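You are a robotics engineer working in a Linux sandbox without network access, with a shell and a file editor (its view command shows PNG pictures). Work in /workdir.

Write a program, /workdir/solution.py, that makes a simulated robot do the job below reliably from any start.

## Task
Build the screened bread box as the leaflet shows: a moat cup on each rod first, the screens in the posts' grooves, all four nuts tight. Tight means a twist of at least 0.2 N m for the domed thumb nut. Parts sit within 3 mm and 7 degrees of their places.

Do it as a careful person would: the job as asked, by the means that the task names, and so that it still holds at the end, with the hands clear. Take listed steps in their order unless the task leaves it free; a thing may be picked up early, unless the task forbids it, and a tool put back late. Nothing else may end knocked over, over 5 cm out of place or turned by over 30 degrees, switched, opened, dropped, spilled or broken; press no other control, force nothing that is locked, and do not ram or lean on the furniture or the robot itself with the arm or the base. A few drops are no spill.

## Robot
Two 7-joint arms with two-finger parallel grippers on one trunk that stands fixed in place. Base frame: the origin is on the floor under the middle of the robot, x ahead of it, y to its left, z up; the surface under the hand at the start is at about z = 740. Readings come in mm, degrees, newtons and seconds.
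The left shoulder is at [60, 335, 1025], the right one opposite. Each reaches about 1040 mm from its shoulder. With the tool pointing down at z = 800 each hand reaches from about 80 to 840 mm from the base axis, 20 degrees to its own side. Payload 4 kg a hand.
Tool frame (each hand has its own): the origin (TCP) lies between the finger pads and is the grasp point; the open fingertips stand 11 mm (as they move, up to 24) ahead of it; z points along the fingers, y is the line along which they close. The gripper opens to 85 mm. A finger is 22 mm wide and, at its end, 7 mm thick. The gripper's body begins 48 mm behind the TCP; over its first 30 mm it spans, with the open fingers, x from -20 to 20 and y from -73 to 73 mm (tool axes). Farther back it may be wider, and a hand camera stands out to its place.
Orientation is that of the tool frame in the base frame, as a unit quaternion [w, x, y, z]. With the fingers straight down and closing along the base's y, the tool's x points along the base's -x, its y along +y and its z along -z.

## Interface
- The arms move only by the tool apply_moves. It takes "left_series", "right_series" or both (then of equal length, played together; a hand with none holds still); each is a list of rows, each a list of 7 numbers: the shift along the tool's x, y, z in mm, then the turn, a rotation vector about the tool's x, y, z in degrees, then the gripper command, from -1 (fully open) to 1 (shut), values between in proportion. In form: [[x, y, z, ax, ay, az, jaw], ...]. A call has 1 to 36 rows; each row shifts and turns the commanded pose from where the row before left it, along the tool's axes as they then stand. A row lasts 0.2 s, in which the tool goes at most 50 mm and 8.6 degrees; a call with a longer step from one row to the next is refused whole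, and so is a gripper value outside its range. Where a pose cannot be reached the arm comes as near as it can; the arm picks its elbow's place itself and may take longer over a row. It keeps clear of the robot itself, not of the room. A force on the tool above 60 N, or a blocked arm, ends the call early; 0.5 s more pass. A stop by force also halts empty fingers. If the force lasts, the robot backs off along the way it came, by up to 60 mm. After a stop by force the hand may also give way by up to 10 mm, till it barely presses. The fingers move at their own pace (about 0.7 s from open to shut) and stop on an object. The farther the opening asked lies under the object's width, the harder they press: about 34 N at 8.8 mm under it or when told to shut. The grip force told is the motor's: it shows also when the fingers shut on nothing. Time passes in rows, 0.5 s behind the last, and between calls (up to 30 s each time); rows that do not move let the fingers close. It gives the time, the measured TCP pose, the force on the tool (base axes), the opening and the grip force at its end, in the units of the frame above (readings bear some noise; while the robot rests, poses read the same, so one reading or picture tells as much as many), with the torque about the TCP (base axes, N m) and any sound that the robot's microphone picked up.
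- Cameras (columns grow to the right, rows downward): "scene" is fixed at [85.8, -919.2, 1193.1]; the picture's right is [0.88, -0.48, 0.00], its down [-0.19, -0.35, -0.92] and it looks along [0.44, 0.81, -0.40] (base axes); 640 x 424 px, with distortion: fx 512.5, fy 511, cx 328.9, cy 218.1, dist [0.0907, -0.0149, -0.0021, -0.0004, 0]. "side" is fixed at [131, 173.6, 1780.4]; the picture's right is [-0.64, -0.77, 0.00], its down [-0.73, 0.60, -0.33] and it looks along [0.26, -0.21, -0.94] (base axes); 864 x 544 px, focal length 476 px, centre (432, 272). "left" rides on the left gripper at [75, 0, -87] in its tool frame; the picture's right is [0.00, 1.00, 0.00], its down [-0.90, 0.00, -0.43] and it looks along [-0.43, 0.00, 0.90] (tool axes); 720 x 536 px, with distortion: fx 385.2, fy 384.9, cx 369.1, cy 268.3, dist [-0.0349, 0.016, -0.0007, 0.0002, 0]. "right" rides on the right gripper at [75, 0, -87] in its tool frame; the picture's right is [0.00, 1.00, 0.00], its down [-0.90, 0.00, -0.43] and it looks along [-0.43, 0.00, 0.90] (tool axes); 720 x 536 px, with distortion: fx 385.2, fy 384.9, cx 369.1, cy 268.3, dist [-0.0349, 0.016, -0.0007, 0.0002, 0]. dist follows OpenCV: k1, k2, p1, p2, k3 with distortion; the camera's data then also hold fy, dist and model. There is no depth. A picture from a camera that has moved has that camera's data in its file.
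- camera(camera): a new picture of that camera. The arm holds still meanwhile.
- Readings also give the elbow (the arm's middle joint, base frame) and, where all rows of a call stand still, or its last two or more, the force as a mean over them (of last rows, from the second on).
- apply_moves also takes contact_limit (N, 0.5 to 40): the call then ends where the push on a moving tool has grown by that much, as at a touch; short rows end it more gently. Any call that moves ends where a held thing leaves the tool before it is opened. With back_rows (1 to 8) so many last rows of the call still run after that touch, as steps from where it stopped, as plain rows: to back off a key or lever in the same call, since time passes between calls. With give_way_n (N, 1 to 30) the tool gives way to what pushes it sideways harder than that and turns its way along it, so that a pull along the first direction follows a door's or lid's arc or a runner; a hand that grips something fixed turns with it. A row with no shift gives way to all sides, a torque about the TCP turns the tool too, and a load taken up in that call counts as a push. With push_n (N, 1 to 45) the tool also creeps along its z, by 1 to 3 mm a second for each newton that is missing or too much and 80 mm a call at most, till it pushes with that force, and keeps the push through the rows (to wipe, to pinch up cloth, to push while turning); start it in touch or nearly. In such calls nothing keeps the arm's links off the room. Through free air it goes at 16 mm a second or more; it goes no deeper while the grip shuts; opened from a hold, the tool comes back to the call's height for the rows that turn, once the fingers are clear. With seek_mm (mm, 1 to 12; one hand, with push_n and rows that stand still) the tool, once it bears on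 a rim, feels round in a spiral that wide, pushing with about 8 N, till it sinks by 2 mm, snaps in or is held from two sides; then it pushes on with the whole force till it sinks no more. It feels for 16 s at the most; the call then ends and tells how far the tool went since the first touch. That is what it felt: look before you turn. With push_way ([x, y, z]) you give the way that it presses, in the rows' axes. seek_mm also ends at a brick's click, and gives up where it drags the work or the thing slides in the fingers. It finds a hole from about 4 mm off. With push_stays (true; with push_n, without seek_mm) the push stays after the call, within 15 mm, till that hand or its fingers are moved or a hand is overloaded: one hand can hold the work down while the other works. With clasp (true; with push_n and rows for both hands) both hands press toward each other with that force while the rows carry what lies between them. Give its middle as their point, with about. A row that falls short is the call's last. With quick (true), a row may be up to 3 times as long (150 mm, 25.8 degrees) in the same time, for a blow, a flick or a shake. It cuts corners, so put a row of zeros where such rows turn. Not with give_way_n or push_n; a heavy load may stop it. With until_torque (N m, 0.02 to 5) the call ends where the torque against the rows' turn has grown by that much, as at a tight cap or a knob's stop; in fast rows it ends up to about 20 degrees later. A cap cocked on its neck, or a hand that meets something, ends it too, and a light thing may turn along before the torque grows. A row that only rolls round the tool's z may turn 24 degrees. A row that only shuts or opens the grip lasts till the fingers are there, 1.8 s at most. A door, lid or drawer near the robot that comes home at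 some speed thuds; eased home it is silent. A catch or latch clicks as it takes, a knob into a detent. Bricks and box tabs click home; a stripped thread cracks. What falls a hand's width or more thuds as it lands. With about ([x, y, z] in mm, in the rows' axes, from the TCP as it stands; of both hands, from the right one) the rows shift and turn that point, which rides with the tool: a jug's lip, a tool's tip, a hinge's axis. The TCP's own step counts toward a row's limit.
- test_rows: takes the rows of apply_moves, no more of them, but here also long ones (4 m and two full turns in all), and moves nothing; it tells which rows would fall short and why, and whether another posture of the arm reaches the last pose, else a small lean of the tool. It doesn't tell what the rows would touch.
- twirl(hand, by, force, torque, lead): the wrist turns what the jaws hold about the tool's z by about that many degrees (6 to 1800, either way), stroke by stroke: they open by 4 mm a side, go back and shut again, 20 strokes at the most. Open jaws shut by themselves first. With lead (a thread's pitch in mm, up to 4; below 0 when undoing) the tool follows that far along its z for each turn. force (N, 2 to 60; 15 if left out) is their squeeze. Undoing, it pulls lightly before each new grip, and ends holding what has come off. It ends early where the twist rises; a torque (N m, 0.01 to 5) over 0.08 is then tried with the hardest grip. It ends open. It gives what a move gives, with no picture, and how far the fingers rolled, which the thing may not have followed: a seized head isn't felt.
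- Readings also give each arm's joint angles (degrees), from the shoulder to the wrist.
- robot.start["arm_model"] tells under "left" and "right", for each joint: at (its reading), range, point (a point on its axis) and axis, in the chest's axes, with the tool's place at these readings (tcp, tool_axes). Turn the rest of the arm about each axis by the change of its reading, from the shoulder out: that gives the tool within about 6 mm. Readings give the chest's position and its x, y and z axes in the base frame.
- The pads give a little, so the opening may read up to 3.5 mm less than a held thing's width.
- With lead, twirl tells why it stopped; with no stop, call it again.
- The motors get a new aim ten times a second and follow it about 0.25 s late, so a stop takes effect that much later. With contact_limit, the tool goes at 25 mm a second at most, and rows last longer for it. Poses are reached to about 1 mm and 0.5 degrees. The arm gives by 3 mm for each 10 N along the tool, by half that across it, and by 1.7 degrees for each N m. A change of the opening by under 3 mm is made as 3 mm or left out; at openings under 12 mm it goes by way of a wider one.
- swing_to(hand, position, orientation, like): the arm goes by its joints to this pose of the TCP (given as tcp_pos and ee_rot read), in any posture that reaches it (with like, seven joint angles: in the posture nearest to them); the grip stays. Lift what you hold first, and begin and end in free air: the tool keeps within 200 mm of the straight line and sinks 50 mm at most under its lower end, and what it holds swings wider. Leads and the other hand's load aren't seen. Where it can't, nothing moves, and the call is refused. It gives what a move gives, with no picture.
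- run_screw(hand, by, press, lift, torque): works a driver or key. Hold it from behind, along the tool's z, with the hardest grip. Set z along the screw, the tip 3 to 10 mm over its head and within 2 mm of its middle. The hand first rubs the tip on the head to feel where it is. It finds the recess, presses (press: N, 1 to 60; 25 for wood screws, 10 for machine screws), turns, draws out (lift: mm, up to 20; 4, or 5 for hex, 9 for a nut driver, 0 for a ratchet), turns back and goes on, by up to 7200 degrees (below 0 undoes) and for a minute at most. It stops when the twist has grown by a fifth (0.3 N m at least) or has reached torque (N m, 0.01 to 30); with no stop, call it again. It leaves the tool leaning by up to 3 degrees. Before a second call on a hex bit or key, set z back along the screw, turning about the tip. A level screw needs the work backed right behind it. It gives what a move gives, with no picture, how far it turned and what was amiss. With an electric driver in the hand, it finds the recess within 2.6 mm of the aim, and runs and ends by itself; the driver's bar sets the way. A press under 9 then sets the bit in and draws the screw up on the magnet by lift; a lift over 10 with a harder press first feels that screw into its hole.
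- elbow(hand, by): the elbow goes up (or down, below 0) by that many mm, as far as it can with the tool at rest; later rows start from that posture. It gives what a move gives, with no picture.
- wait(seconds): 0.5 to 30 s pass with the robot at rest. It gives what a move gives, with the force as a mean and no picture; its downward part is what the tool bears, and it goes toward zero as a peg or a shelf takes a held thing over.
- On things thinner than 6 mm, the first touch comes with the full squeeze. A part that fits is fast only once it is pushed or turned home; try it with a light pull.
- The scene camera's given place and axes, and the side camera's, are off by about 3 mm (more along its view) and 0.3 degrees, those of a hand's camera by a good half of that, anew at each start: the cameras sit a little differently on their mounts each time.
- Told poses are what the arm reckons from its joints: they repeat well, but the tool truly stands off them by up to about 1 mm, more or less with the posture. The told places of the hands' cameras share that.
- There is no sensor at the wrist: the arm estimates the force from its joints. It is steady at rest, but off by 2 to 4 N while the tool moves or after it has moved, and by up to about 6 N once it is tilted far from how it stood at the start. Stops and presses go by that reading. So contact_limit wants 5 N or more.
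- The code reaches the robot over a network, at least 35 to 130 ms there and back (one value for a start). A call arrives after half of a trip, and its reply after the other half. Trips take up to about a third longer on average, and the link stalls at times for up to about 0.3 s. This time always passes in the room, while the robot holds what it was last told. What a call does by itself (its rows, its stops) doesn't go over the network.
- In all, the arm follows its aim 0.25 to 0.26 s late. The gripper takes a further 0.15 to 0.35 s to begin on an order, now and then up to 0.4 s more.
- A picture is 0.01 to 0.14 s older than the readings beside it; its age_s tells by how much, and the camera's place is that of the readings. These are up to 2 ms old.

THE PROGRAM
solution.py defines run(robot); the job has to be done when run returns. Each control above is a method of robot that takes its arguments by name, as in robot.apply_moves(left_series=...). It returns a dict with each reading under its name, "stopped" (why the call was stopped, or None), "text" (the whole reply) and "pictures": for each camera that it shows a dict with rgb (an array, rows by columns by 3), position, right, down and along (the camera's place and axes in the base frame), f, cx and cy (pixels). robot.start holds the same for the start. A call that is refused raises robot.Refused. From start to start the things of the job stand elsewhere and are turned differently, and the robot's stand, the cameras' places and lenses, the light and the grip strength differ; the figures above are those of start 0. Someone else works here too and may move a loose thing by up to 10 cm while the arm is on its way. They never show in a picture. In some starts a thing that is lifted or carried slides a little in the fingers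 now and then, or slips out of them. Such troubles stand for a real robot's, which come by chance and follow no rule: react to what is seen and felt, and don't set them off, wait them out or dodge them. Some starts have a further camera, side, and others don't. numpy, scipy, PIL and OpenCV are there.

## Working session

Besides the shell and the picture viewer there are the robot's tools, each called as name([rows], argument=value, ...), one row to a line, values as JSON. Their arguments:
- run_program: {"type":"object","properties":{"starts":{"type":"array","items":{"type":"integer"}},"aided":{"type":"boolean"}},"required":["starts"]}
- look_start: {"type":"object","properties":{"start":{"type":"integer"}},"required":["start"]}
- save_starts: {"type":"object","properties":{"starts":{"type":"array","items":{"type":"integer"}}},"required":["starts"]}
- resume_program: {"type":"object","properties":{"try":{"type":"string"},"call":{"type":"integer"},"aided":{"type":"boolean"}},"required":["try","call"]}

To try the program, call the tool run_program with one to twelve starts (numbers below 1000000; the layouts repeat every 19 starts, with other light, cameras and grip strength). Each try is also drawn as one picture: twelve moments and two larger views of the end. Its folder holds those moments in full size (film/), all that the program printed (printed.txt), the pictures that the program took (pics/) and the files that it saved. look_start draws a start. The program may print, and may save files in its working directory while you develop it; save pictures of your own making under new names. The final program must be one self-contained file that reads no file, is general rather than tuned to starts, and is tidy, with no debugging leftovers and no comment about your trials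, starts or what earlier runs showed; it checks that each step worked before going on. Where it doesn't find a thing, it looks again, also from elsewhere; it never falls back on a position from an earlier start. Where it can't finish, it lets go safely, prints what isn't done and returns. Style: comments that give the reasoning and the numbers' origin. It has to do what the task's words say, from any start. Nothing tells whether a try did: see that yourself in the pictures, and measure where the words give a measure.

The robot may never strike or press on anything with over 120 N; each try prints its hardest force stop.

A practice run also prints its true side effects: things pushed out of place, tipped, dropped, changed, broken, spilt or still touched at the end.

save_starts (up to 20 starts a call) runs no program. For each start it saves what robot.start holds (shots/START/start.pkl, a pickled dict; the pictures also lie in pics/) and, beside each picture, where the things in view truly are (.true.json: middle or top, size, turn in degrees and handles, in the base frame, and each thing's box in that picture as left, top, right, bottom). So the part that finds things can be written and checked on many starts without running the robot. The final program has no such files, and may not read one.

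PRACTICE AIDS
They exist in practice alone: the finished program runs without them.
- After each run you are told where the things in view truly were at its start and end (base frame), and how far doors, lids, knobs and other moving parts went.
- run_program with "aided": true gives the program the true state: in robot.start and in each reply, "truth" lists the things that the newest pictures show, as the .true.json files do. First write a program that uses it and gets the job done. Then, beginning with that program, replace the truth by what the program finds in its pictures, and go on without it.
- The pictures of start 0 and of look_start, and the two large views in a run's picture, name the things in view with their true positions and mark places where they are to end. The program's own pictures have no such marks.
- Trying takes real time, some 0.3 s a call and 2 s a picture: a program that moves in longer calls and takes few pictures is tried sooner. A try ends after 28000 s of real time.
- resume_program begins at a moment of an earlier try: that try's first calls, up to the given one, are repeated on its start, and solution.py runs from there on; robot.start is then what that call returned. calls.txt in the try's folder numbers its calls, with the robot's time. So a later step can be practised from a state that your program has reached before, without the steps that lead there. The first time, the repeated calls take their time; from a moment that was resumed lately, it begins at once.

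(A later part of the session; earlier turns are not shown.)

```bash
cd /workdir; cat src/c_arm.py src/e_steps.py
```

```text
# ------------------------------------------------------------------ the robot

CAMERA = frame((75, 0, -87), Y, np.array([-0.4309, 0, 0.9024]))   # in the tool frame, as told
HOME = np.array([-25.0, 12, 0, 80, 0, 88, 0])   # joints: hand high, drawn in, off to its own side
FULL_OPENING = 85.0
TOOL_SPREAD = [0.6] * 3 + [0.08] * 3     # told: poses are off by up to about 1 mm
MOUNT_SPREAD = [2.0] * 3 + [0.25] * 3    # told: a good half of 3 mm and 0.3 degrees
TRUNK, NECK = box((-200, 110), 230, (0, 1000)), box((-150, 50), 50, (1000, 1800))


def fingertip(opening):
    """How far the fingertips stand ahead of the TCP. They swing on 57 mm links: the told
    11 mm when open, 24 mm when nearly shut."""
    return np.sqrt(57 ** 2 - (opening / 2 - 5.4) ** 2) - 32.7


def finger_boxes(opening):
    tip, half = fingertip(opening), opening / 2
    boxes = []
    for s in 1, -1:
        boxes += [box(11, (s * half, s * (half + 7)), (tip - 37, tip)),
                  box(11, (s * half, s * (half + 12)), (tip - 37, tip - 8))]
    return np.array(boxes)


def linkage_boxes(opening):
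    """Knuckles and finger links: told sizes, and outlines measured in pictures of the hand."""
    tip, half, knuckle = fingertip(opening), opening / 2, 63 + opening / 8.5
    boxes = [box(20, knuckle, (-78, -56)), box(20, knuckle - 8, (-56, -48))]
    for s in 1, -1:
        boxes += [box(19, (s * (half + 1), s * (half + 22)), (tip - 56, tip - 37)),
                  beam((0, s * (half + 22), tip - 45), (0, s * (knuckle - 6), -55), 14, 8)]
    return np.array(boxes)


BODY = np.array([box(38, 38, (-170, -78)), box(44, 44, (-350, -170)),               # gripper, wrist
                 box((62, 106), 16, (-115, -76)), box((38, 75), 16, (-128, -98)),   # camera, bracket
                 box((-53, -28), 18, (-120, -78)), box((0, 85), 45, (-170, -133))])  # plug, housing


def hand_boxes(opening):
    return np.concatenate([finger_boxes(opening), linkage_boxes(opening), BODY])


class Chain:
    """The joints of one arm, reckoned for many postures at once."""

    def __init__(self, model, chest):
        self.at = np.array(model['at'], float)
        self.range = np.array(model['range'], float)
        self.points = moved(chest, np.array(model['point'], float))
        self.axes = unit(np.array(model['axis'], float)) @ chest[:3, :3].T
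        x, _, z = np.array(model['tool_axes'], float)
        self.tool = chest @ frame(model['tcp'], x, z)

    def forward(self, joints):
        """The tool's poses, and the points and axes of the joints."""
        angles = np.radians(joints - self.at)[:, :, None, None]
        pose = np.tile(np.eye(4), (len(joints), 1, 1))
        points, axes = np.empty((2, len(joints), 7, 3))
        for k, (point, axis) in enumerate(zip(self.points, self.axes)):
            points[:, k] = pose[:, :3, :3] @ point + pose[:, :3, 3]
            axes[:, k] = pose[:, :3, :3] @ axis
            cross = np.cross(np.eye(3), axis)
            pose[:, :3, :3] = pose[:, :3, :3] @ (np.eye(3) + np.sin(angles[:, k]) * cross
                                                 + (1 - np.cos(angles[:, k])) * (cross @ cross))
            pose[:, :3, 3] = points[:, k] - pose[:, :3, :3] @ point
        return pose @ self.tool, points, axes

    def toward(self, joints, goal, damping=1e-3):
        """One least-motion step toward the goal, which is how the arm's own controller moves,
        and the miss before it (mm; a radian counts as 300 mm)."""
        pose, points, axes = self.forward(joints)
        spin = Rotation.from_matrix(goal[:3, :3] @ pose[:, :3, :3].transpose(0, 2, 1)).as_rotvec()
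        miss = np.concatenate([(goal[:3, 3] - pose[:, :3, 3]) / 300, spin], 1)
        columns = np.concatenate([np.cross(axes, pose[:, None, :3, 3] - points) / 300, axes], 2)
        square = columns.transpose(0, 2, 1) @ columns + damping * np.eye(6)
        step = (columns @ np.linalg.solve(square, miss[..., None]))[..., 0]
        step /= np.maximum(1, 2 * abs(step).max(1, keepdims=True))
        return joints + np.degrees(step), 300 * np.linalg.norm(miss, axis=1)

    def ease(self, joints):
        """Degrees left to the nearest joint limit, or to the upright upper arm, near which
        the shoulder would have to spin."""
        room = np.minimum(joints - self.range[:, 0], self.range[:, 1] - joints).min(-1)
        return np.minimum(room, joints[..., 1] + 3)

    def postures(self, goal):
        """A spread of postures for a pose, with shoulder and wrist bent the same way as at
        home, so that a swing between any two needs no flip."""
        low, high = (-100, 10, -130, 60, -90, 40, -170), (70, 80, 130, 110, 90, 100, 170)
        joints = np.random.default_rng(0).uniform(low, high, (70, 7))
        for damping in [3e-2] * 10 + [1e-4] * 10:
            joints, miss = self.toward(joints, goal, damping)
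        joints = wrap(joints)
        return joints[(miss < 1) & (self.ease(joints) > 3) & (joints[:, 5] > 0) & (abs(joints[:, 0]) < 125)]

    def follow(self, joints, poses):
        """The postures that the arm would pass along the poses, and the least ease on the way."""
        trace, ease = [], self.ease(joints)
        for goal in poses:
            for _ in range(3):
                joints, miss = self.toward(joints, goal)
            ease = np.minimum(ease, np.where(miss < 2, self.ease(joints), -miss))
            trace.append(joints)
        return np.array(trace), ease

    def links(self, joints):
        """Forearm and upper arm (its outer two thirds) as boxes 90 mm thick."""
        _, points, _ = self.forward(joints)
        shoulder, elbow, wrist = points[:, 1], points[:, 3], points[:, 5]
        return np.stack([beam(elbow, wrist, 45, 45), beam((2 * shoulder + elbow) / 3, elbow, 45, 45)], 1)


class Arm:
    """One arm: its readings, its moves and its camera."""

    def __init__(self, robot, name, state):
        self.robot, self.name, self.state = robot, name, state
        x, _, z = np.array(state['chest axes'], float)
        self.chain = Chain(state['arm_model'][name], frame(state['chest position'], x, z))
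        self.side = 1 if name == 'left' else -1
        self.aim = self.pose             # where the present command holds the tool, on average
        self.opening = self.width        # the commanded opening
        self.link = self.last_seen = Link(self.pose, TOOL_SPREAD)   # the true pose, as pictures tell it
        self.mount = Link(CAMERA, MOUNT_SPREAD)
        self.other = None
        # The room that the parked arm takes, with 30 mm to spare.
        self.parked = np.concatenate([placed(self.chain.forward(HOME[None])[0][0], hand_boxes(FULL_OPENING)),
                                      self.chain.links(HOME[None])[0]])
        self.parked[:, 4] += 30

    @property
    def pose(self):
        w, x, y, z = self.state[self.name + '_ee_rot']
        pose = shift(*self.state[self.name + '_tcp_pos'])
        pose[:3, :3] = Rotation.from_quat([x, y, z, w]).as_matrix()
        return pose

    @property
    def joints(self):
        return np.array(self.state[self.name + '_joint angles'], float)

    @property
    def width(self):
        return min(self.state[self.name + '_width'], FULL_OPENING)

    def boxes(self):
        return np.concatenate([placed(self.link.pose, hand_boxes(self.width)),
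                               self.chain.links(self.joints[None])[0]])

    def call(self, control, **arguments):
        before, reply = self.pose, getattr(self.robot, control)(**arguments)
        self.state.update(reply)
        self.link = Link(self.link.pose @ inv(before) @ self.pose, TOOL_SPREAD)
        return reply['stopped']

    def look(self):
        picture = self.robot.camera(camera=self.name)['pictures'][self.name]
        # The camera's place is told more finely than the tool's.
        told, last = frame(picture['position'], picture['right'], picture['along']) @ inv(CAMERA), self.last_seen
        self.link = self.last_seen = Link(told, TOOL_SPREAD)
        if np.linalg.norm(difference(told, last.expected)) < 40:     # near by, it is off by the same
            self.link.pose = last.pose @ inv(last.expected) @ told
        return Shot(picture, self)

    def aim_for(self, pose):
        """What to command so that the tool truly comes to a pose near by."""
        return self.pose @ inv(self.link.pose) @ pose

    def move(self, *goals, opening=None, mm=40, degrees=8, **limits):
        """Goes straight from goal to goal. Returns why it stopped early, or None."""
        if opening is not None:
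            self.opening = opening
        poses = [self.aim]
        for goal in goals:
            poses += steps(poses[-1], goal, mm, degrees)
        rows = [[*map(float, difference(inv(a) @ b, np.eye(4))), 1 - 2 * float(self.opening) / FULL_OPENING]
                for a, b in zip(poses, poses[1:])]
        for first in range(0, len(rows), 36):
            stopped = self.call('apply_moves', **{self.name + '_series': rows[first:first + 36]}, **limits)
            if stopped:
                self.aim = self.pose
                if 'line' in stopped:    # the commanded pose stays on the rows' line
                    fine = [p for a, b in zip(poses, poses[1:]) for p in steps(a, b, 0.2, 0.2)]
                    self.aim = min(fine, key=lambda p: np.linalg.norm(difference(p, self.aim)))
                return stopped
        # Each move ends about 0.4 mm off at random; a miss well beyond that is there to stay.
        miss = difference(self.pose, poses[-1])
        self.aim = nudged(poses[-1], miss * np.where(abs(miss) > 1.3, 1, 0.3))
        return None

    def go(self, *goals, **options):
        """A move through free air, which has to arrive."""
        stopped = self.move(*goals, **options)
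        miss = difference(self.pose, goals[-1])
        if stopped or np.linalg.norm(miss[:3]) > 6 or np.linalg.norm(miss[3:]) > 3:
            raise Trouble(f'the {self.name} hand did not arrive: {stopped or miss.round(1)}')

    def grip(self, opening):
        self.move(self.aim, opening=opening)

    def swing(self, joints):
        """Goes by the joints to a posture; in two halves where the whole swing is refused."""
        goal = self.chain.forward(joints[None])[0][0]
        x, y, z, w = map(float, Rotation.from_matrix(goal[:3, :3]).as_quat())
        try:
            stopped = self.call('swing_to', hand=self.name, position=goal[:3, 3].tolist(),
                                orientation=[w, x, y, z], like=joints.tolist())
        except self.robot.Refused as refusal:
            if abs(joints - self.joints).max() < 25:
                raise Trouble(f'the {self.name} arm cannot swing: {refusal}')
            self.swing((self.joints + joints) / 2)
            return self.swing(joints)
        self.aim = self.pose if stopped else goal
        if stopped:
            raise Trouble(f'the {self.name} arm was stopped in a swing: {stopped}')


# ------------------------------------------------------------------ the leaflet's steps

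SHUT = 0.0
HIGH = TABLE + ROD_TIP + 55      # from this TCP height on, the fingers are well over the rods


class Grip:
    """A way to hold a part. take and leave are lists of (tool pose in the part's frame, opening):
    take leads from the pose for the close look to the shut fingers, and leave frees them from
    the part on its seat. The part is carried in the pose hold, and it is width thick there."""

    def __init__(self, hold, width, take, leave, cost=0.0):
        self.hold, self.width, self.take, self.leave, self.cost = hold, width, take, leave, cost


def pinch(hold, width, opening, rise, cost=0.0):
    """A grip from above: straight down onto the part, and straight up off it."""
    above = shift(z=rise) @ hold
    return Grip(hold, width, [(above, opening), (hold, opening), (hold, SHUT)],
                [(hold, opening), (above, opening)], cost)


def at_edge(edge, side, height, tilt, gap, depth):
    """A tool pose for a board's edge, with one finger over it and one under it. The lower pad
    passes the edge at height, slopes down by tilt and reaches depth beyond the edge.
    edge is a frame on the lower edge whose x points into the board."""
    pad = edge @ shift(z=height) @ turn(Y, tilt)
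    return pad @ frame((depth - fingertip(gap), 0, gap / 2), side * Y, X)


def board_grip(shape, bearing, side, thickness, leave):
    """A board lies on a riser only 22 mm high, and the hand is 146 mm across its fingers. So the
    hand comes in sloping by 30 degrees, and levels out as it raises the edge and shuts."""
    edge = turn(Z, bearing) @ shift(x=-(85 if bearing % 180 else 105))

    def poses(*rows):
        return [(at_edge(edge, side, height, tilt, max(opening, thickness), depth), opening)
                for height, tilt, opening, depth in rows]

    take = poses((60, 30, 36, -25), (-2, 30, 36, -15), (-2, 30, 36, 20), (12, 25, thickness + 19, 26),
                 (24, 19, thickness + 13, 26), (35, 12, thickness + 7, 26), (35, 12, SHUT, 26), (70, 0, SHUT, 26))
    return Grip(poses((0, 0, SHUT, 22))[0][0], thickness, take, poses(*leave))


class Step:
    """Parts of one shape: the height they wait at, their seats on the plinth, the height over
    the table where they meet the rods or grooves, and how far short of the seat they are let go."""

    def __init__(self, shape, foot, seats, grips, entry=ROD_TIP, short=0.0, elevations=(25, 40, 55)):
        self.shape, self.foot, self.seats, self.grips = shape, TABLE + foot, seats, grips
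        self.entry, self.short, self.elevations = entry - seats[0][2, 3], short, elevations
        self.spins = [turn(Z, angle) for angle in range(0, 360, shape.period or 15)]


def on_rods(height, yaws=(0, 0, 0, 0)):
    return [upright((*rod, height), yaw) for rod, yaw in zip(RODS, yaws)]


# The stack over the table: plinth 16, cup 32, floor 8, post 105, roof 8.
CUP_SEAT, FLOOR_SEAT, POST_SEAT, ROOF_SEAT, NUT_SEAT = np.cumsum([PLINTH_TOP, 32, 8, 105, 8])

# A rod comes up through the cup by 133 mm, so the hand leans out of its way and takes the hub
# with the corner of its fingertips.
CUPS = Step(CUP, 0, on_rods(CUP_SEAT), [pinch(shift(z=19) @ downward(0, 39) @ shift(-11, 0, -24), 16, 30, 45)])
# Level, the hand would reach the table before the floor board its seat: it slopes and opens, and
# the board sinks down the rods on the lower finger.
FLOOR_LEAVE = [(34, 0, 20, 22), (22, 11, 20, 22), (13, 17, 26, 22), (5, 23, 31, 22), (-4, 29, 36, 22),
               (-4, 29, 36, -20), (60, 29, 36, -50)]
FLOORS = Step(FLOOR, 22, [shift(z=FLOOR_SEAT)],
              [board_grip(FLOOR, 0, side, 12.7, FLOOR_LEAVE) for side in (1, -1)], short=38, elevations=(45, 55))
POSTS = Step(POST, 0, on_rods(POST_SEAT, (180, 90, 0, -90)),
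             [pinch(shift(z=97) @ downward(yaw, lean), 22, 36, 55, abs(lean) / 10)
              for yaw in (0, 90, 180, 270) for lean in (0, 15, 30, -15)])
SCREEN_GRIPS = [pinch(shift(z=104) @ downward(0, lean), 6, 20, 50, abs(lean) / 8) for lean in (0, 20, -20)]
LONG_SCREENS = Step(LONG_SCREEN, 6, [shift(0, y, POST_SEAT) for y in (70, -70)], SCREEN_GRIPS, ROOF_SEAT)
SHORT_SCREENS = Step(SHORT_SCREEN, 6, [upright((x, 0, POST_SEAT), 90) for x in (90, -90)], SCREEN_GRIPS, ROOF_SEAT)
ROOF_LEAVE = [(8, 0, 16, 22), (8, 0, 16, -25), (70, 0, 16, -35)]
ROOFS = Step(ROOF, 22, [shift(z=ROOF_SEAT)],
             [board_grip(ROOF, bearing, side, 8, ROOF_LEAVE) for bearing in (0, 180) for side in (1, -1)], short=12, elevations=(45, 55))
STROKE = 120                     # of a nut, clockwise seen from above


def nut_grip(lean):
    grip = pinch(shift(z=26) @ downward(0, lean), 26, 38, 50, abs(lean) / 4)
    grip.leave = [(turn(Z, -angle) @ grip.hold, 38) for angle in range(0, STROKE + 1, 30)]
    grip.leave.append((shift(z=50) @ grip.leave[-1][0], 38))
    return grip


NUTS = Step(NUT, 0, on_rods(NUT_SEAT), [nut_grip(lean) for lean in (0, 7, -7, 15, -15)], short=6)
LEAFLET = CUPS, FLOORS, POSTS, LONG_SCREENS, SHORT_SCREENS, ROOFS, NUTS
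```

```bash
cd /workdir; cat src/d_sight.py
```

```text
# ------------------------------------------------------------------ measuring in pictures

# Range of hue (degrees), range of saturation and least value, wide enough for the cameras' casts.
COLOURS = {'wood': ((8, 29), (0.22, 1), 0.1), 'pine': ((28, 41), (0.3, 0.62), 0.5),
           'brass': ((30, 70), (0.4, 1), 0.1), 'teal': ((172, 210), (0.2, 1), 0.05),
           'card': ((10, 72), (0, 0.25), 0.3), 'table': ((50, 145), (0.07, 0.3), 0.3)}
TABLE_TINT = np.array([0.89, 1, 0.86])     # red, green and blue of the table top, mean of many cameras


def coloured(rgb, colour):
    hue, saturation, value = cv2.split(cv2.cvtColor(rgb, cv2.COLOR_RGB2HSV))
    (low, high), (pale, deep), dark = COLOURS[colour]
    return (hue > low) & (hue < high) & (saturation >= pale) & (saturation <= deep) & (value > dark)


class Link:
    """A pose relative to the link before it in a chain, with where it is expected and by how
    much it may be off that (shifts and turns along its own axes, as standard deviations)."""

    def __init__(self, pose, spread):
        self.pose, self.expected, self.spread = pose, pose, np.array(spread, float)


def chained(links):
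    """The pose of each link of a chain in the base frame."""
    return list(itertools.accumulate((link.pose for link in links), np.matmul))


class Thing:
    """A thing that lies on the table, sits on another thing, or is held by an arm."""

    def __init__(self, shape, pose, spread, carrier=None):
        self.shape, self.link, self.carrier = shape, Link(pose, spread), carrier

    def links(self, shot=None):
        if self.carrier is None:
            return [self.link]
        held_then = shot is not None and self.carrier in shot.tools
        return [shot.tools[self.carrier] if held_then else self.carrier.link, self.link]

    @property
    def pose(self):
        return chained(self.links())[-1]

    def boxes(self, shot=None):
        return placed(chained(self.links(shot))[-1], self.shape.boxes)


class Shot:
    """A hand camera's picture, with the arms as they stood."""

    def __init__(self, picture, arm):
        self.focal = np.array([picture['f'], picture['fy']])
        self.centre, self.distortion = np.array([picture['cx'], picture['cy']]), picture['dist']
        self.tools = {each: each.link for each in (arm, arm.other)}
        self.links = [arm.link, arm.mount]
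        self.arms = np.concatenate([placed(arm.link.pose, hand_boxes(arm.width)[:-len(BODY)]), arm.other.boxes()])
        self.rgb = picture['rgb']
        # The lens blurs light, not pixel values: only with the gamma undone do edges lie true.
        self.light = cv2.GaussianBlur((self.rgb.astype(np.float32) / 255) ** 2.2, (0, 0), 0.6)

    @property
    def pose(self):
        return chained(self.links)[-1]

    def project(self, points):
        """Pixels of points, and whether they lie in the picture."""
        local = moved(inv(self.pose), points)
        xy = np.clip(local[..., :2] / np.maximum(local[..., 2:], 1), -2, 2)
        k1, k2, p1, p2, k3 = self.distortion
        r2 = (xy ** 2).sum(-1, keepdims=True)
        xy = xy * (1 + r2 * (k1 + r2 * (k2 + r2 * k3)) + 2 * xy @ [[p2], [p1]]) + r2 * [p2, p1]
        pixels = xy * self.focal + self.centre
        inside = (pixels > 3) & (pixels < np.array(self.rgb.shape[1::-1]) - 4)
        return pixels, inside.all(-1) & (local[..., 2] > 20)

    def colour_at(self, colour, points):
        """For a grid of points: whether the picture has the colour there, and whether it shows them."""
        rgb = cv2.GaussianBlur(self.rgb, (3, 3), 0).astype(np.float32) / 255
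        table = rgb[coloured(rgb, 'table')][::20]
        if len(table) > 1000:        # the table top serves to take out the camera's colour cast
            rgb *= TABLE_TINT / np.median(table / table[:, 1:2], 0)
        mask = coloured(rgb, colour)
        pixels, inside = self.project(points)
        coarse = points[::6, ::6]
        free = ~hidden(self.pose[:3, 3], coarse.reshape(-1, 3), self.arms).reshape(coarse.shape[:2])
        shown = inside & free.repeat(6, 0).repeat(6, 1)[:len(points), :points.shape[1]]
        return sample(mask.astype(np.float32), pixels) * shown, shown


def sample(image, pixels):
    return cv2.remap(image, pixels.astype(np.float32), None, cv2.INTER_LINEAR, borderMode=cv2.BORDER_REPLICATE)


class Sighting:
    """The edges of one thing that should show in one shot, and for each of their samples the
    strongest edges that the picture has within reach (pixels) across it."""

    def __init__(self, thing, shot, screening, reach):
        links, camera = thing.links(shot), shot.pose
        pose, eye = chained(links)[-1], camera[:3, 3]
        edges = placed(pose, thing.shape.edges)
        facing = (edges[:, 2:4] @ (eye - edges[:, 0])[..., None])[..., 0] > 0
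        keep = np.where(edges[:, 4, 0] > 0, facing[:, 0] != facing[:, 1], facing.any(1))
        keep[keep] = shot.project(edges[keep, 0])[1]
        keep[keep] = ~hidden(eye, edges[keep, 0], screening)
        points, ways = edges[keep, 0], edges[keep, 1]
        self.thing, self.shot, self.index, self.count = thing, shot, np.flatnonzero(keep), len(points)
        if not self.count:
            return
        self.pixels = shot.project(points)[0]
        run = shot.project(points + ways)[0] - self.pixels
        along = unit(run)
        self.across = along[:, ::-1] * (1, -1)
        # Samples that crowd within 4 pixels, or lie on an inner crease, count for less.
        self.share = np.minimum(np.linalg.norm(run, axis=1) * 0.7, 1) * np.where(facing[keep].all(1), 0.5, 1)
        self.offsets, self.strengths = self.peaks(along, reach)

        # How each sample moves across its edge (pixels) with each link of the two chains.
        slope = np.column_stack([((shot.project(points + 0.1 * axis)[0] - self.pixels) * self.across).sum(1)
                                 for axis in (X, Y, Z)]) * 10
        self.slopes = {}
        for sign, chain in (1, links), (-1, shot.links):
            for link, at in zip(chain, chained(chain)):
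                block = np.hstack([slope @ at[:3, :3], np.radians(np.cross(points - at[:3, 3], slope)) @ at[:3, :3]])
                self.slopes[link] = self.slopes.get(link, 0) + sign * block

    def peaks(self, along, reach):
        ticks = np.arange(-reach - 1, reach + 1.1, 0.5)
        line = self.pixels[:, None] + ticks[:, None] * self.across[:, None]
        strips = [sample(self.shot.light, line + side * along[:, None]) for side in (-1.5, 0, 1.5)]
        mean = sum(strips) / 3
        rise = np.linalg.norm(mean[:, 2:] - mean[:, :-2], axis=2)
        slant = np.linalg.norm(strips[2] - strips[0], axis=2)[:, 2:-2] / 3
        left, middle, right = rise[:, :-2], rise[:, 1:-1], rise[:, 2:]
        power = np.where((middle > left) & (middle >= right), np.maximum(middle - 1.5 * slant, 0), 0)
        where = ticks[2:-2] + 0.25 * (left - right) / np.minimum(left - 2 * middle + right, -1e-6)
        power *= 9 * (mean[:, 2:-2].mean(2) + 0.003) ** -0.75       # so that edges in shade count alike
        best = np.argsort(-power, axis=1)[:, :2 + int(reach) // 2]
        power = np.take_along_axis(power, best, 1)
        return np.take_along_axis(where, best, 1), power ** 2 / (power ** 2 + 1)   # grain gives about 0.25

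    def pull(self, moves, blur):
        """For samples moved by so many pixels: how well each sits on an edge, and where that is."""
        weights = self.strengths * np.exp(-0.5 * ((self.offsets - moves[..., None]) / blur) ** 2)
        return weights.max(-1), (weights * self.offsets).sum(-1) / (weights.sum(-1) + 1e-9)


def sightings(things, shots, others, reach):
    found = []
    for shot in shots:
        screening = np.concatenate([shot.arms, solid({*things, *others}, shot)])
        found += [Sighting(thing, shot, screening, reach) for thing in things]
    return [each for each in found if each.count > 3]


def agreement(seen):
    """The share of the edges in view that the pictures bear out."""
    total = sum(each.share.sum() for each in seen)
    return sum(each.share @ each.pull(np.zeros(1), 1.0)[0] for each in seen) / (total + 3)


def evidence(seen):
    """How many edge samples are borne out, beyond the quarter that would be by chance."""
    return (agreement(seen) - 0.25) * sum(each.share.sum() for each in seen)


def step_link(link, change):
    link.pose = link.pose @ nudged(np.eye(4), change)


def search(link, things, shots, others, spread):
    """Moves a link to where the things' edges match best, within about spread (six standard
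    deviations)."""
    seen = sightings(things, shots, others, 18)
    if not seen:
        return
    slopes = [each.slopes[link] * spread for each in seen]
    tries = np.random.default_rng(0).normal(size=(300, 6)) * np.linspace(0, 1.3, 300)[:, None]
    for blur, kept in (2.5, 40), (2.0, 20), (1.5, 20), (1.2, 10), (1.0, 10), (0.8, 1):
        normal, pull, score = np.eye(6), 0, -0.5 * (tries ** 2).sum(1)
        for each, slope in zip(seen, slopes):
            match, target = each.pull(tries @ slope.T, blur)
            weight = each.share * match / (match + 0.1)
            normal = normal + (weight[:, None] * slope.T) @ slope
            pull, score = pull + (weight * target) @ slope, score + match @ each.share
        tries = np.linalg.solve(normal, pull[..., None])[np.argsort(-score)[:kept], :, 0]
    step_link(link, tries[0] * spread)


def relocate(link, things, shots, others, spread):
    """A search that, as long as the match is poor, starts again from farther off."""
    start, results = link.pose, []
    for k, jump in enumerate(np.random.default_rng(0).normal(size=(16, 6)) * spread):
        link.pose = start @ nudged(np.eye(4), jump * min(k / 3, 2.5))
        search(link, things, shots, others, spread)
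        seen = sightings(things, shots, others, 3)
        results.append((evidence(seen), link.pose))
        if agreement(seen) > 0.45:
            break
    link.pose = max(results, key=lambda result: result[0])[1]


def fit(things, shots, others=(), blurs=(1.5, 1.0, 0.7)):
    """Adjusts things, tools and camera mounts together so that the things' edges fall on the
    pictures' edges, each within its spread. Returns the sightings as they then are."""
    for blur in blurs:
        seen = sightings(things, shots, others, 2 + 2 * blur)
        links = list(dict.fromkeys(link for each in seen for link in each.slopes))
        if not links:
            return seen
        columns = [np.concatenate([6 * links.index(link) + np.arange(6) for link in each.slopes]) for each in seen]
        slopes = [np.hstack(list(each.slopes.values())) for each in seen]
        stiffness = np.concatenate([link.spread for link in links]) ** -2
        back = np.concatenate([difference(inv(link.pose) @ link.expected, np.eye(4)) for link in links])
        change = np.zeros(len(back))
        for _ in range(4):
            normal, pull = np.diag(stiffness), stiffness * back
            for each, slope, column in zip(seen, slopes, columns):
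                match, target = each.pull(slope @ change[column], blur)
                weight = each.share * match / (match + 0.1)     # a sample is good to about a pixel
                normal[np.ix_(column, column)] += (weight * slope.T) @ slope
                pull[column] += (weight * target) @ slope
            change = np.linalg.solve(normal, pull)
        for link, part in zip(links, change.reshape(-1, 6)):
            step_link(link, part)
    return sightings(things, shots, others, 3)


# ------------------------------------------------------------------ finding things

def colour_map(colour, z, shots, middle, reach, step):
    """A level grid, and the share of the shots that have the colour at each of its points.
    The shots agree only on what truly lies at that height."""
    xs, ys = (np.arange(m - r, m + r, step) for m, r in zip(middle, np.broadcast_to(reach, 2)))
    grid = np.stack(np.meshgrid(xs, ys, [z], indexing='ij'), -1)[:, :, 0]
    votes, views = np.sum([shot.colour_at(colour, grid) for shot in shots], 0, dtype=np.float32)
    return grid, votes / (views + 0.5)


def spot(shape, foot, shots, middle, reach, count):
    """The likeliest rough poses of an upright thing, by its patch of colour, with their scores."""
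    colour, length, width, height = shape.patch
    step, band = (3, 12) if width > 30 else (1.5, 5)
    grid, shares = colour_map(colour, foot + height, shots, middle, np.add(reach, length), step)

    def outside(x, y, yaw):
        c, s = np.cos(np.radians(yaw)), np.sin(np.radians(yaw))
        square = np.maximum(abs(c * x + s * y) - length, abs(c * y - s * x) - width)
        return square if shape.period else np.hypot(x, y) - length

    half = int((1.5 * length + band) / step)
    x, y = np.mgrid[-half:half + 1, -half:half + 1] * step
    best, yaws = np.full((2, *shares.shape), -1, np.float32)
    for yaw in np.arange(0, 90 if length == width else 180, min(100 / length, 10)) if shape.period else [0]:
        out = outside(x, y, yaw)
        inner, outer = (out < 0) & (out > -2 * band), (out > 0) & (out < band)
        score = cv2.filter2D(shares, -1, inner / inner.sum() - outer / outer.sum(), borderType=cv2.BORDER_CONSTANT)
        yaws[score > best], best = yaw, np.maximum(best, score)
    found = []
    while len(found) < count and best.max() > 0.15:
        peak = np.unravel_index(best.argmax(), best.shape)
        found.append((upright(grid[peak] - height * Z, yaws[peak]), best[peak]))
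        best[outside(*(grid - grid[peak])[..., :2].transpose(2, 0, 1), yaws[peak]) < 6] = -1
    return found


def resting(shape):
    """The spread of a thing that stands on a level support."""
    return [20, 20, 0.5, 0.1, 0.1, 10 if shape.period else 0.01]


def settle(thing, spread):
    """Expects a thing to stand level where it was last seen, give or take spread."""
    link = thing.link
    link.expected = upright((*link.pose[:2, 3], link.expected[2, 3]), yaw_of(link.pose))
    link.spread = np.array([spread, spread, 0.3, 0.1, 0.1, 50 * spread / thing.shape.patch[1] if thing.shape.period else 0.01])


def find(shape, foot, shots, others, middle, reach, count=1):
    """Up to count things of a shape that stand at the height foot, away from the others."""
    _, length, width, _ = shape.patch
    rough = np.array([max(2.5, length / 12), 2.5, 0.1, 0.01, 0.01, min(100 / length, 8) if shape.period else 0.01])
    ranked = []
    for pose, colour in spot(shape, foot, shots, middle, reach, 2 * count + 6):
        for extra in range(0, shape.period or 1, 90 if length == width else 180):
            thing = Thing(shape, pose @ turn(Z, extra), resting(shape))
            if clearance(thing.boxes()[None], solid(others))[0] < -4:
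                break
            search(thing.link, [thing], shots, others, rough)
            seen = sightings([thing], shots, others, 3)
            if agreement(seen) < 0.27:
                break
            ranked.append((colour * evidence(seen), thing))
    found = []
    for _, thing in sorted(ranked, key=lambda entry: -entry[0]):
        if len(found) < count and clearance(thing.boxes()[None], solid(found))[0] > -2:
            settle(thing, 5)
            found.append(thing)
    return found


def solid(things, shot=None):
    return np.concatenate([np.empty((0, 5, 3))] + [thing.boxes(shot) for thing in things])


def stands(shots, plinth):
    """Boxes for the two card stands behind the work, from where their bases begin. The taller
    one is 265 mm high and its top edge hangs 28 mm behind the front of its base."""
    x, y = plinth.pose[:2, 3]
    grid, shares = colour_map('card', TABLE + 3, shots, (x + 260, y), (170, 400), 5)
    bases = cv2.morphologyEx((shares > 0.45).astype(np.uint8), cv2.MORPH_OPEN, np.ones((3, 9), np.uint8))
    fronts = np.where(bases, grid[..., 0], np.inf).min(0).reshape(8, -1).min(1)
    # The outer strips go on beyond the table, where the room's floor has the colour of card.
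    fronts[[0, -1]] = fronts[[1, -2]]
    fronts = np.minimum(fronts, np.median(fronts) + 20)
    return [box((front + 15, front + 300), (y - 400 + 100 * k, y - 300 + 100 * k), (TABLE, TABLE + 275))
            for k, front in enumerate(fronts) if np.isfinite(front)]
```

```bash
cd /workdir; cat src/f_plan.py
```

```text
# ------------------------------------------------------------------ planning

def raised(pose, z):
    return at_height(pose, max(pose[2, 3], z))


def along(poses, mm, degrees):
    return [poses[0]] + [pose for a, b in zip(poses, poses[1:]) for pose in steps(a, b, mm, degrees)]


def arc(start, end, long_way):
    """Poses from start to end, turning the short way round or the long way."""
    change = difference(end, start)
    if long_way:
        change[3:] -= 360 * unit(change[3:])
    return [nudged(start, change * k / 6) for k in range(7)]


def room(route, obstacles):
    """The least gap of the hand along a route of (pose, opening). The fingers have to work close
    to things, so 5 mm are added to theirs, and the table (the first obstacle) is left out."""
    least = np.inf
    for (a, _), (b, opening) in zip(route, route[1:]):
        boxes = placed(along([a, b], 20, 15), hand_boxes(opening))
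        least = min(least, clearance(boxes[:, :4], obstacles[1:], 20).min() + 5,
                    clearance(boxes[:, 4:], obstacles, 20).min())
    return least


def strain(arm, poses):
    """A quick guess at how awkward poses are: by how far the wrist, 310 mm behind the TCP, is out
    of its easy range from the shoulder or over on the other arm's side, and by how far the hand
    points back at the shoulder."""
    poses = np.array(poses)
    wrist = poses[:, :3, 3] - 310 * poses[:, :3, 2]
    reach, across = wrist - arm.chain.points[1], np.maximum(30 - arm.side * wrist[:, 1], 0)
    distance = np.linalg.norm(reach, axis=1)
    backward = -(unit(reach) * poses[:, :3, 2]).sum(1)
    return (np.maximum(abs(distance - 540) - 130, 0) / 6 + across / 25 + np.maximum(backward - 0.3, 0) * 30).max()


def swing_room(arm, start, end, obstacles):
    joints = np.linspace(start, end, int(abs(end - start).max() / 6) + 2)
    hand = placed(arm.chain.forward(joints)[0], hand_boxes(arm.opening))
    return min(clearance(hand, obstacles).min(), clearance(arm.chain.links(joints), obstacles).min())


def posture_for(arm, poses, obstacles, starts=None):
    """The posture at the first pose from which the arm gets through all the poses best, and the
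    degrees that it then has to spare. Without given starts it has to be open to a swing from home."""
    joints = arm.chain.postures(poses[0]) if starts is None else starts
    if not len(joints):
        return None, -np.inf
    trace, ease = arm.chain.follow(joints, along(poses, 40, 8))
    for k in np.argsort(-np.minimum(ease, 30) + abs(joints - arm.joints).max(1) / 40)[:5]:
        if ease[k] > 0 and clearance(arm.chain.links(trace[::2, k]), obstacles).min() > 10 \
                and (starts is not None or swing_room(arm, HOME, joints[k], obstacles) > 10):
            return joints[k], ease[k]
    return None, -np.inf


class Way:
    """How one part gets to one seat."""

    def __init__(self, step, arm, grip, part, spin, seat, seat_spin):
        self.step, self.arm, self.grip, self.part, self.spin = step, arm, grip, part, spin
        self.seat, self.seat_spin = seat, seat_spin
        self.joints, self.long_way = None, False


def taking(grip, part_pose):
    """The route that takes a part and lifts it till it is 20 mm over the rods."""
    route = [(part_pose @ pose, opening) for pose, opening in grip.take]
    lifted = at_height(part_pose, TABLE + ROD_TIP + 20) @ grip.hold
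    return [(raised(route[0][0], HIGH), route[0][1]), *route, (lifted, grip.width)]


def leaving(grip, seat_pose):
    route = [(seat_pose @ pose, opening) for pose, opening in grip.leave]
    return [*route, (raised(route[-1][0], HIGH), route[-1][1])]


def placing(step, grip, seat_pose):
    heights = TABLE + ROD_TIP + 20, seat_pose[2, 3] + step.short
    return [(at_height(seat_pose, z) @ grip.hold, grip.width) for z in heights] + leaving(grip, seat_pose)


def plan(step, arms, parts, seats, plinth, obstacles):
    """The best way for one of the parts to one of the seats. obstacles(part) leaves that part out."""
    def options(things, route_for):
        for thing, spin in itertools.product(things, step.spins):
            route, around = route_for(thing, spin)
            poses = [pose for pose, _ in route]
            costs = {arm: strain(arm, poses) for arm in arms}
            gap = room(route, around) if min(costs.values()) < 25 else 0
            if gap > 3:
                yield thing, spin, poses, {arm: cost + 10 - min(gap, 15) / 1.5 for arm, cost in costs.items()}

    around = {part: obstacles(part) for part in parts}
    around[None] = around[parts[0]] if len(parts) == 1 else obstacles(None)
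    ranked = []
    for grip in step.grips:
        takes = list(options(parts, lambda part, spin: (taking(grip, part.pose @ spin), around[part])))
        places = takes and list(options(seats, lambda seat, spin: (
            placing(step, grip, plinth.pose @ step.seats[seat] @ spin), around[None])))
        for (part, spin, take, take_cost), (seat, seat_spin, place, place_cost) in itertools.product(takes, places):
            angle = abs(wrap(yaw_of(place[0]) - yaw_of(take[-1])))
            for arm, long_way in itertools.product(arms, {False, angle > 110}):
                cost = grip.cost + take_cost[arm] + place_cost[arm] + (360 - angle if long_way else angle) / 40
                ranked.append((cost, (arm, grip, part, spin, seat, seat_spin), long_way, take, place))
    ranked.sort(key=lambda entry: entry[0])

    known = {}

    def reachable(arm, poses):
        if (arm, id(poses)) not in known:
            joints = arm.chain.postures(poses[0])
            known[arm, id(poses)] = clearance(placed(poses, BODY), arm.other.parked).min() > 0 \
                and len(joints) and arm.chain.follow(joints, along(poses, 40, 8))[1].max() > 3
        return known[arm, id(poses)]

    best, best_worth, failures = None, -np.inf, collections.Counter()
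    for cost, choice, long_way, take, place in ranked:
        arm, grip, part = choice[:3]
        keys = (arm, id(take)), (arm, id(place))
        if 5 - cost < best_worth or failures.total() > 400:
            break
        # Few tries with each take and each place leave time for quite other ways.
        if max(failures[key] for key in keys) >= 3 or not (reachable(arm, take) and reachable(arm, place)):
            continue
        failures.update(keys)
        carry = arc(take[-1], place[0], long_way)
        if room([(pose, grip.width) for pose in carry], around[part]) < 8:
            continue
        joints, ease = posture_for(arm, take + carry + place, np.concatenate([around[part], arm.other.parked]))
        worth = min(ease, 15) / 3 - cost
        if ease > 3 and worth > best_worth:
            best, best_worth = Way(step, *choice), worth
            best.joints, best.long_way, best.ease = joints, long_way, ease
    return best


def viewpoint(helper, points, blind, elevations, screening, obstacles):
    """A posture from which the helper's camera sees the points well, and sees them across the
    direction blind, along which the working hand's own camera tells little."""
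    middle, ranked = points.mean(0), []
    size = np.linalg.norm(points - middle, axis=1).max()
    for bearing, elevation, extra in itertools.product(range(0, 360, 15), elevations, (0, 70)):
        # The camera looks 25.5 degrees off the tool. The points go 10 degrees off the picture's
        # middle, away from the fingers.
        tool = downward(bearing, 90 - elevation - 15.5)
        sight = turn(Z, bearing)[:3, :3] @ (np.cos(np.radians(elevation)), 0, -np.sin(np.radians(elevation)))
        eye = middle - sight * (190 + size + extra)
        tool = shift(*eye) @ tool @ shift(*-CAMERA[:3, 3])
        cost = strain(helper, [tool])
        if cost < 16 and clearance(placed([tool], hand_boxes(FULL_OPENING)), obstacles)[0] > 30:
            shown = 1 - hidden(eye, points, screening).mean()
            ranked.append((shown * (1 - (sight @ blind) ** 2) - extra / 500 - cost / 50, tool))
    for _, tool in sorted(ranked, key=lambda entry: -entry[0])[:25]:
        joints, _ = posture_for(helper, [tool], obstacles)
        if joints is not None:
            return joints
    return None
```

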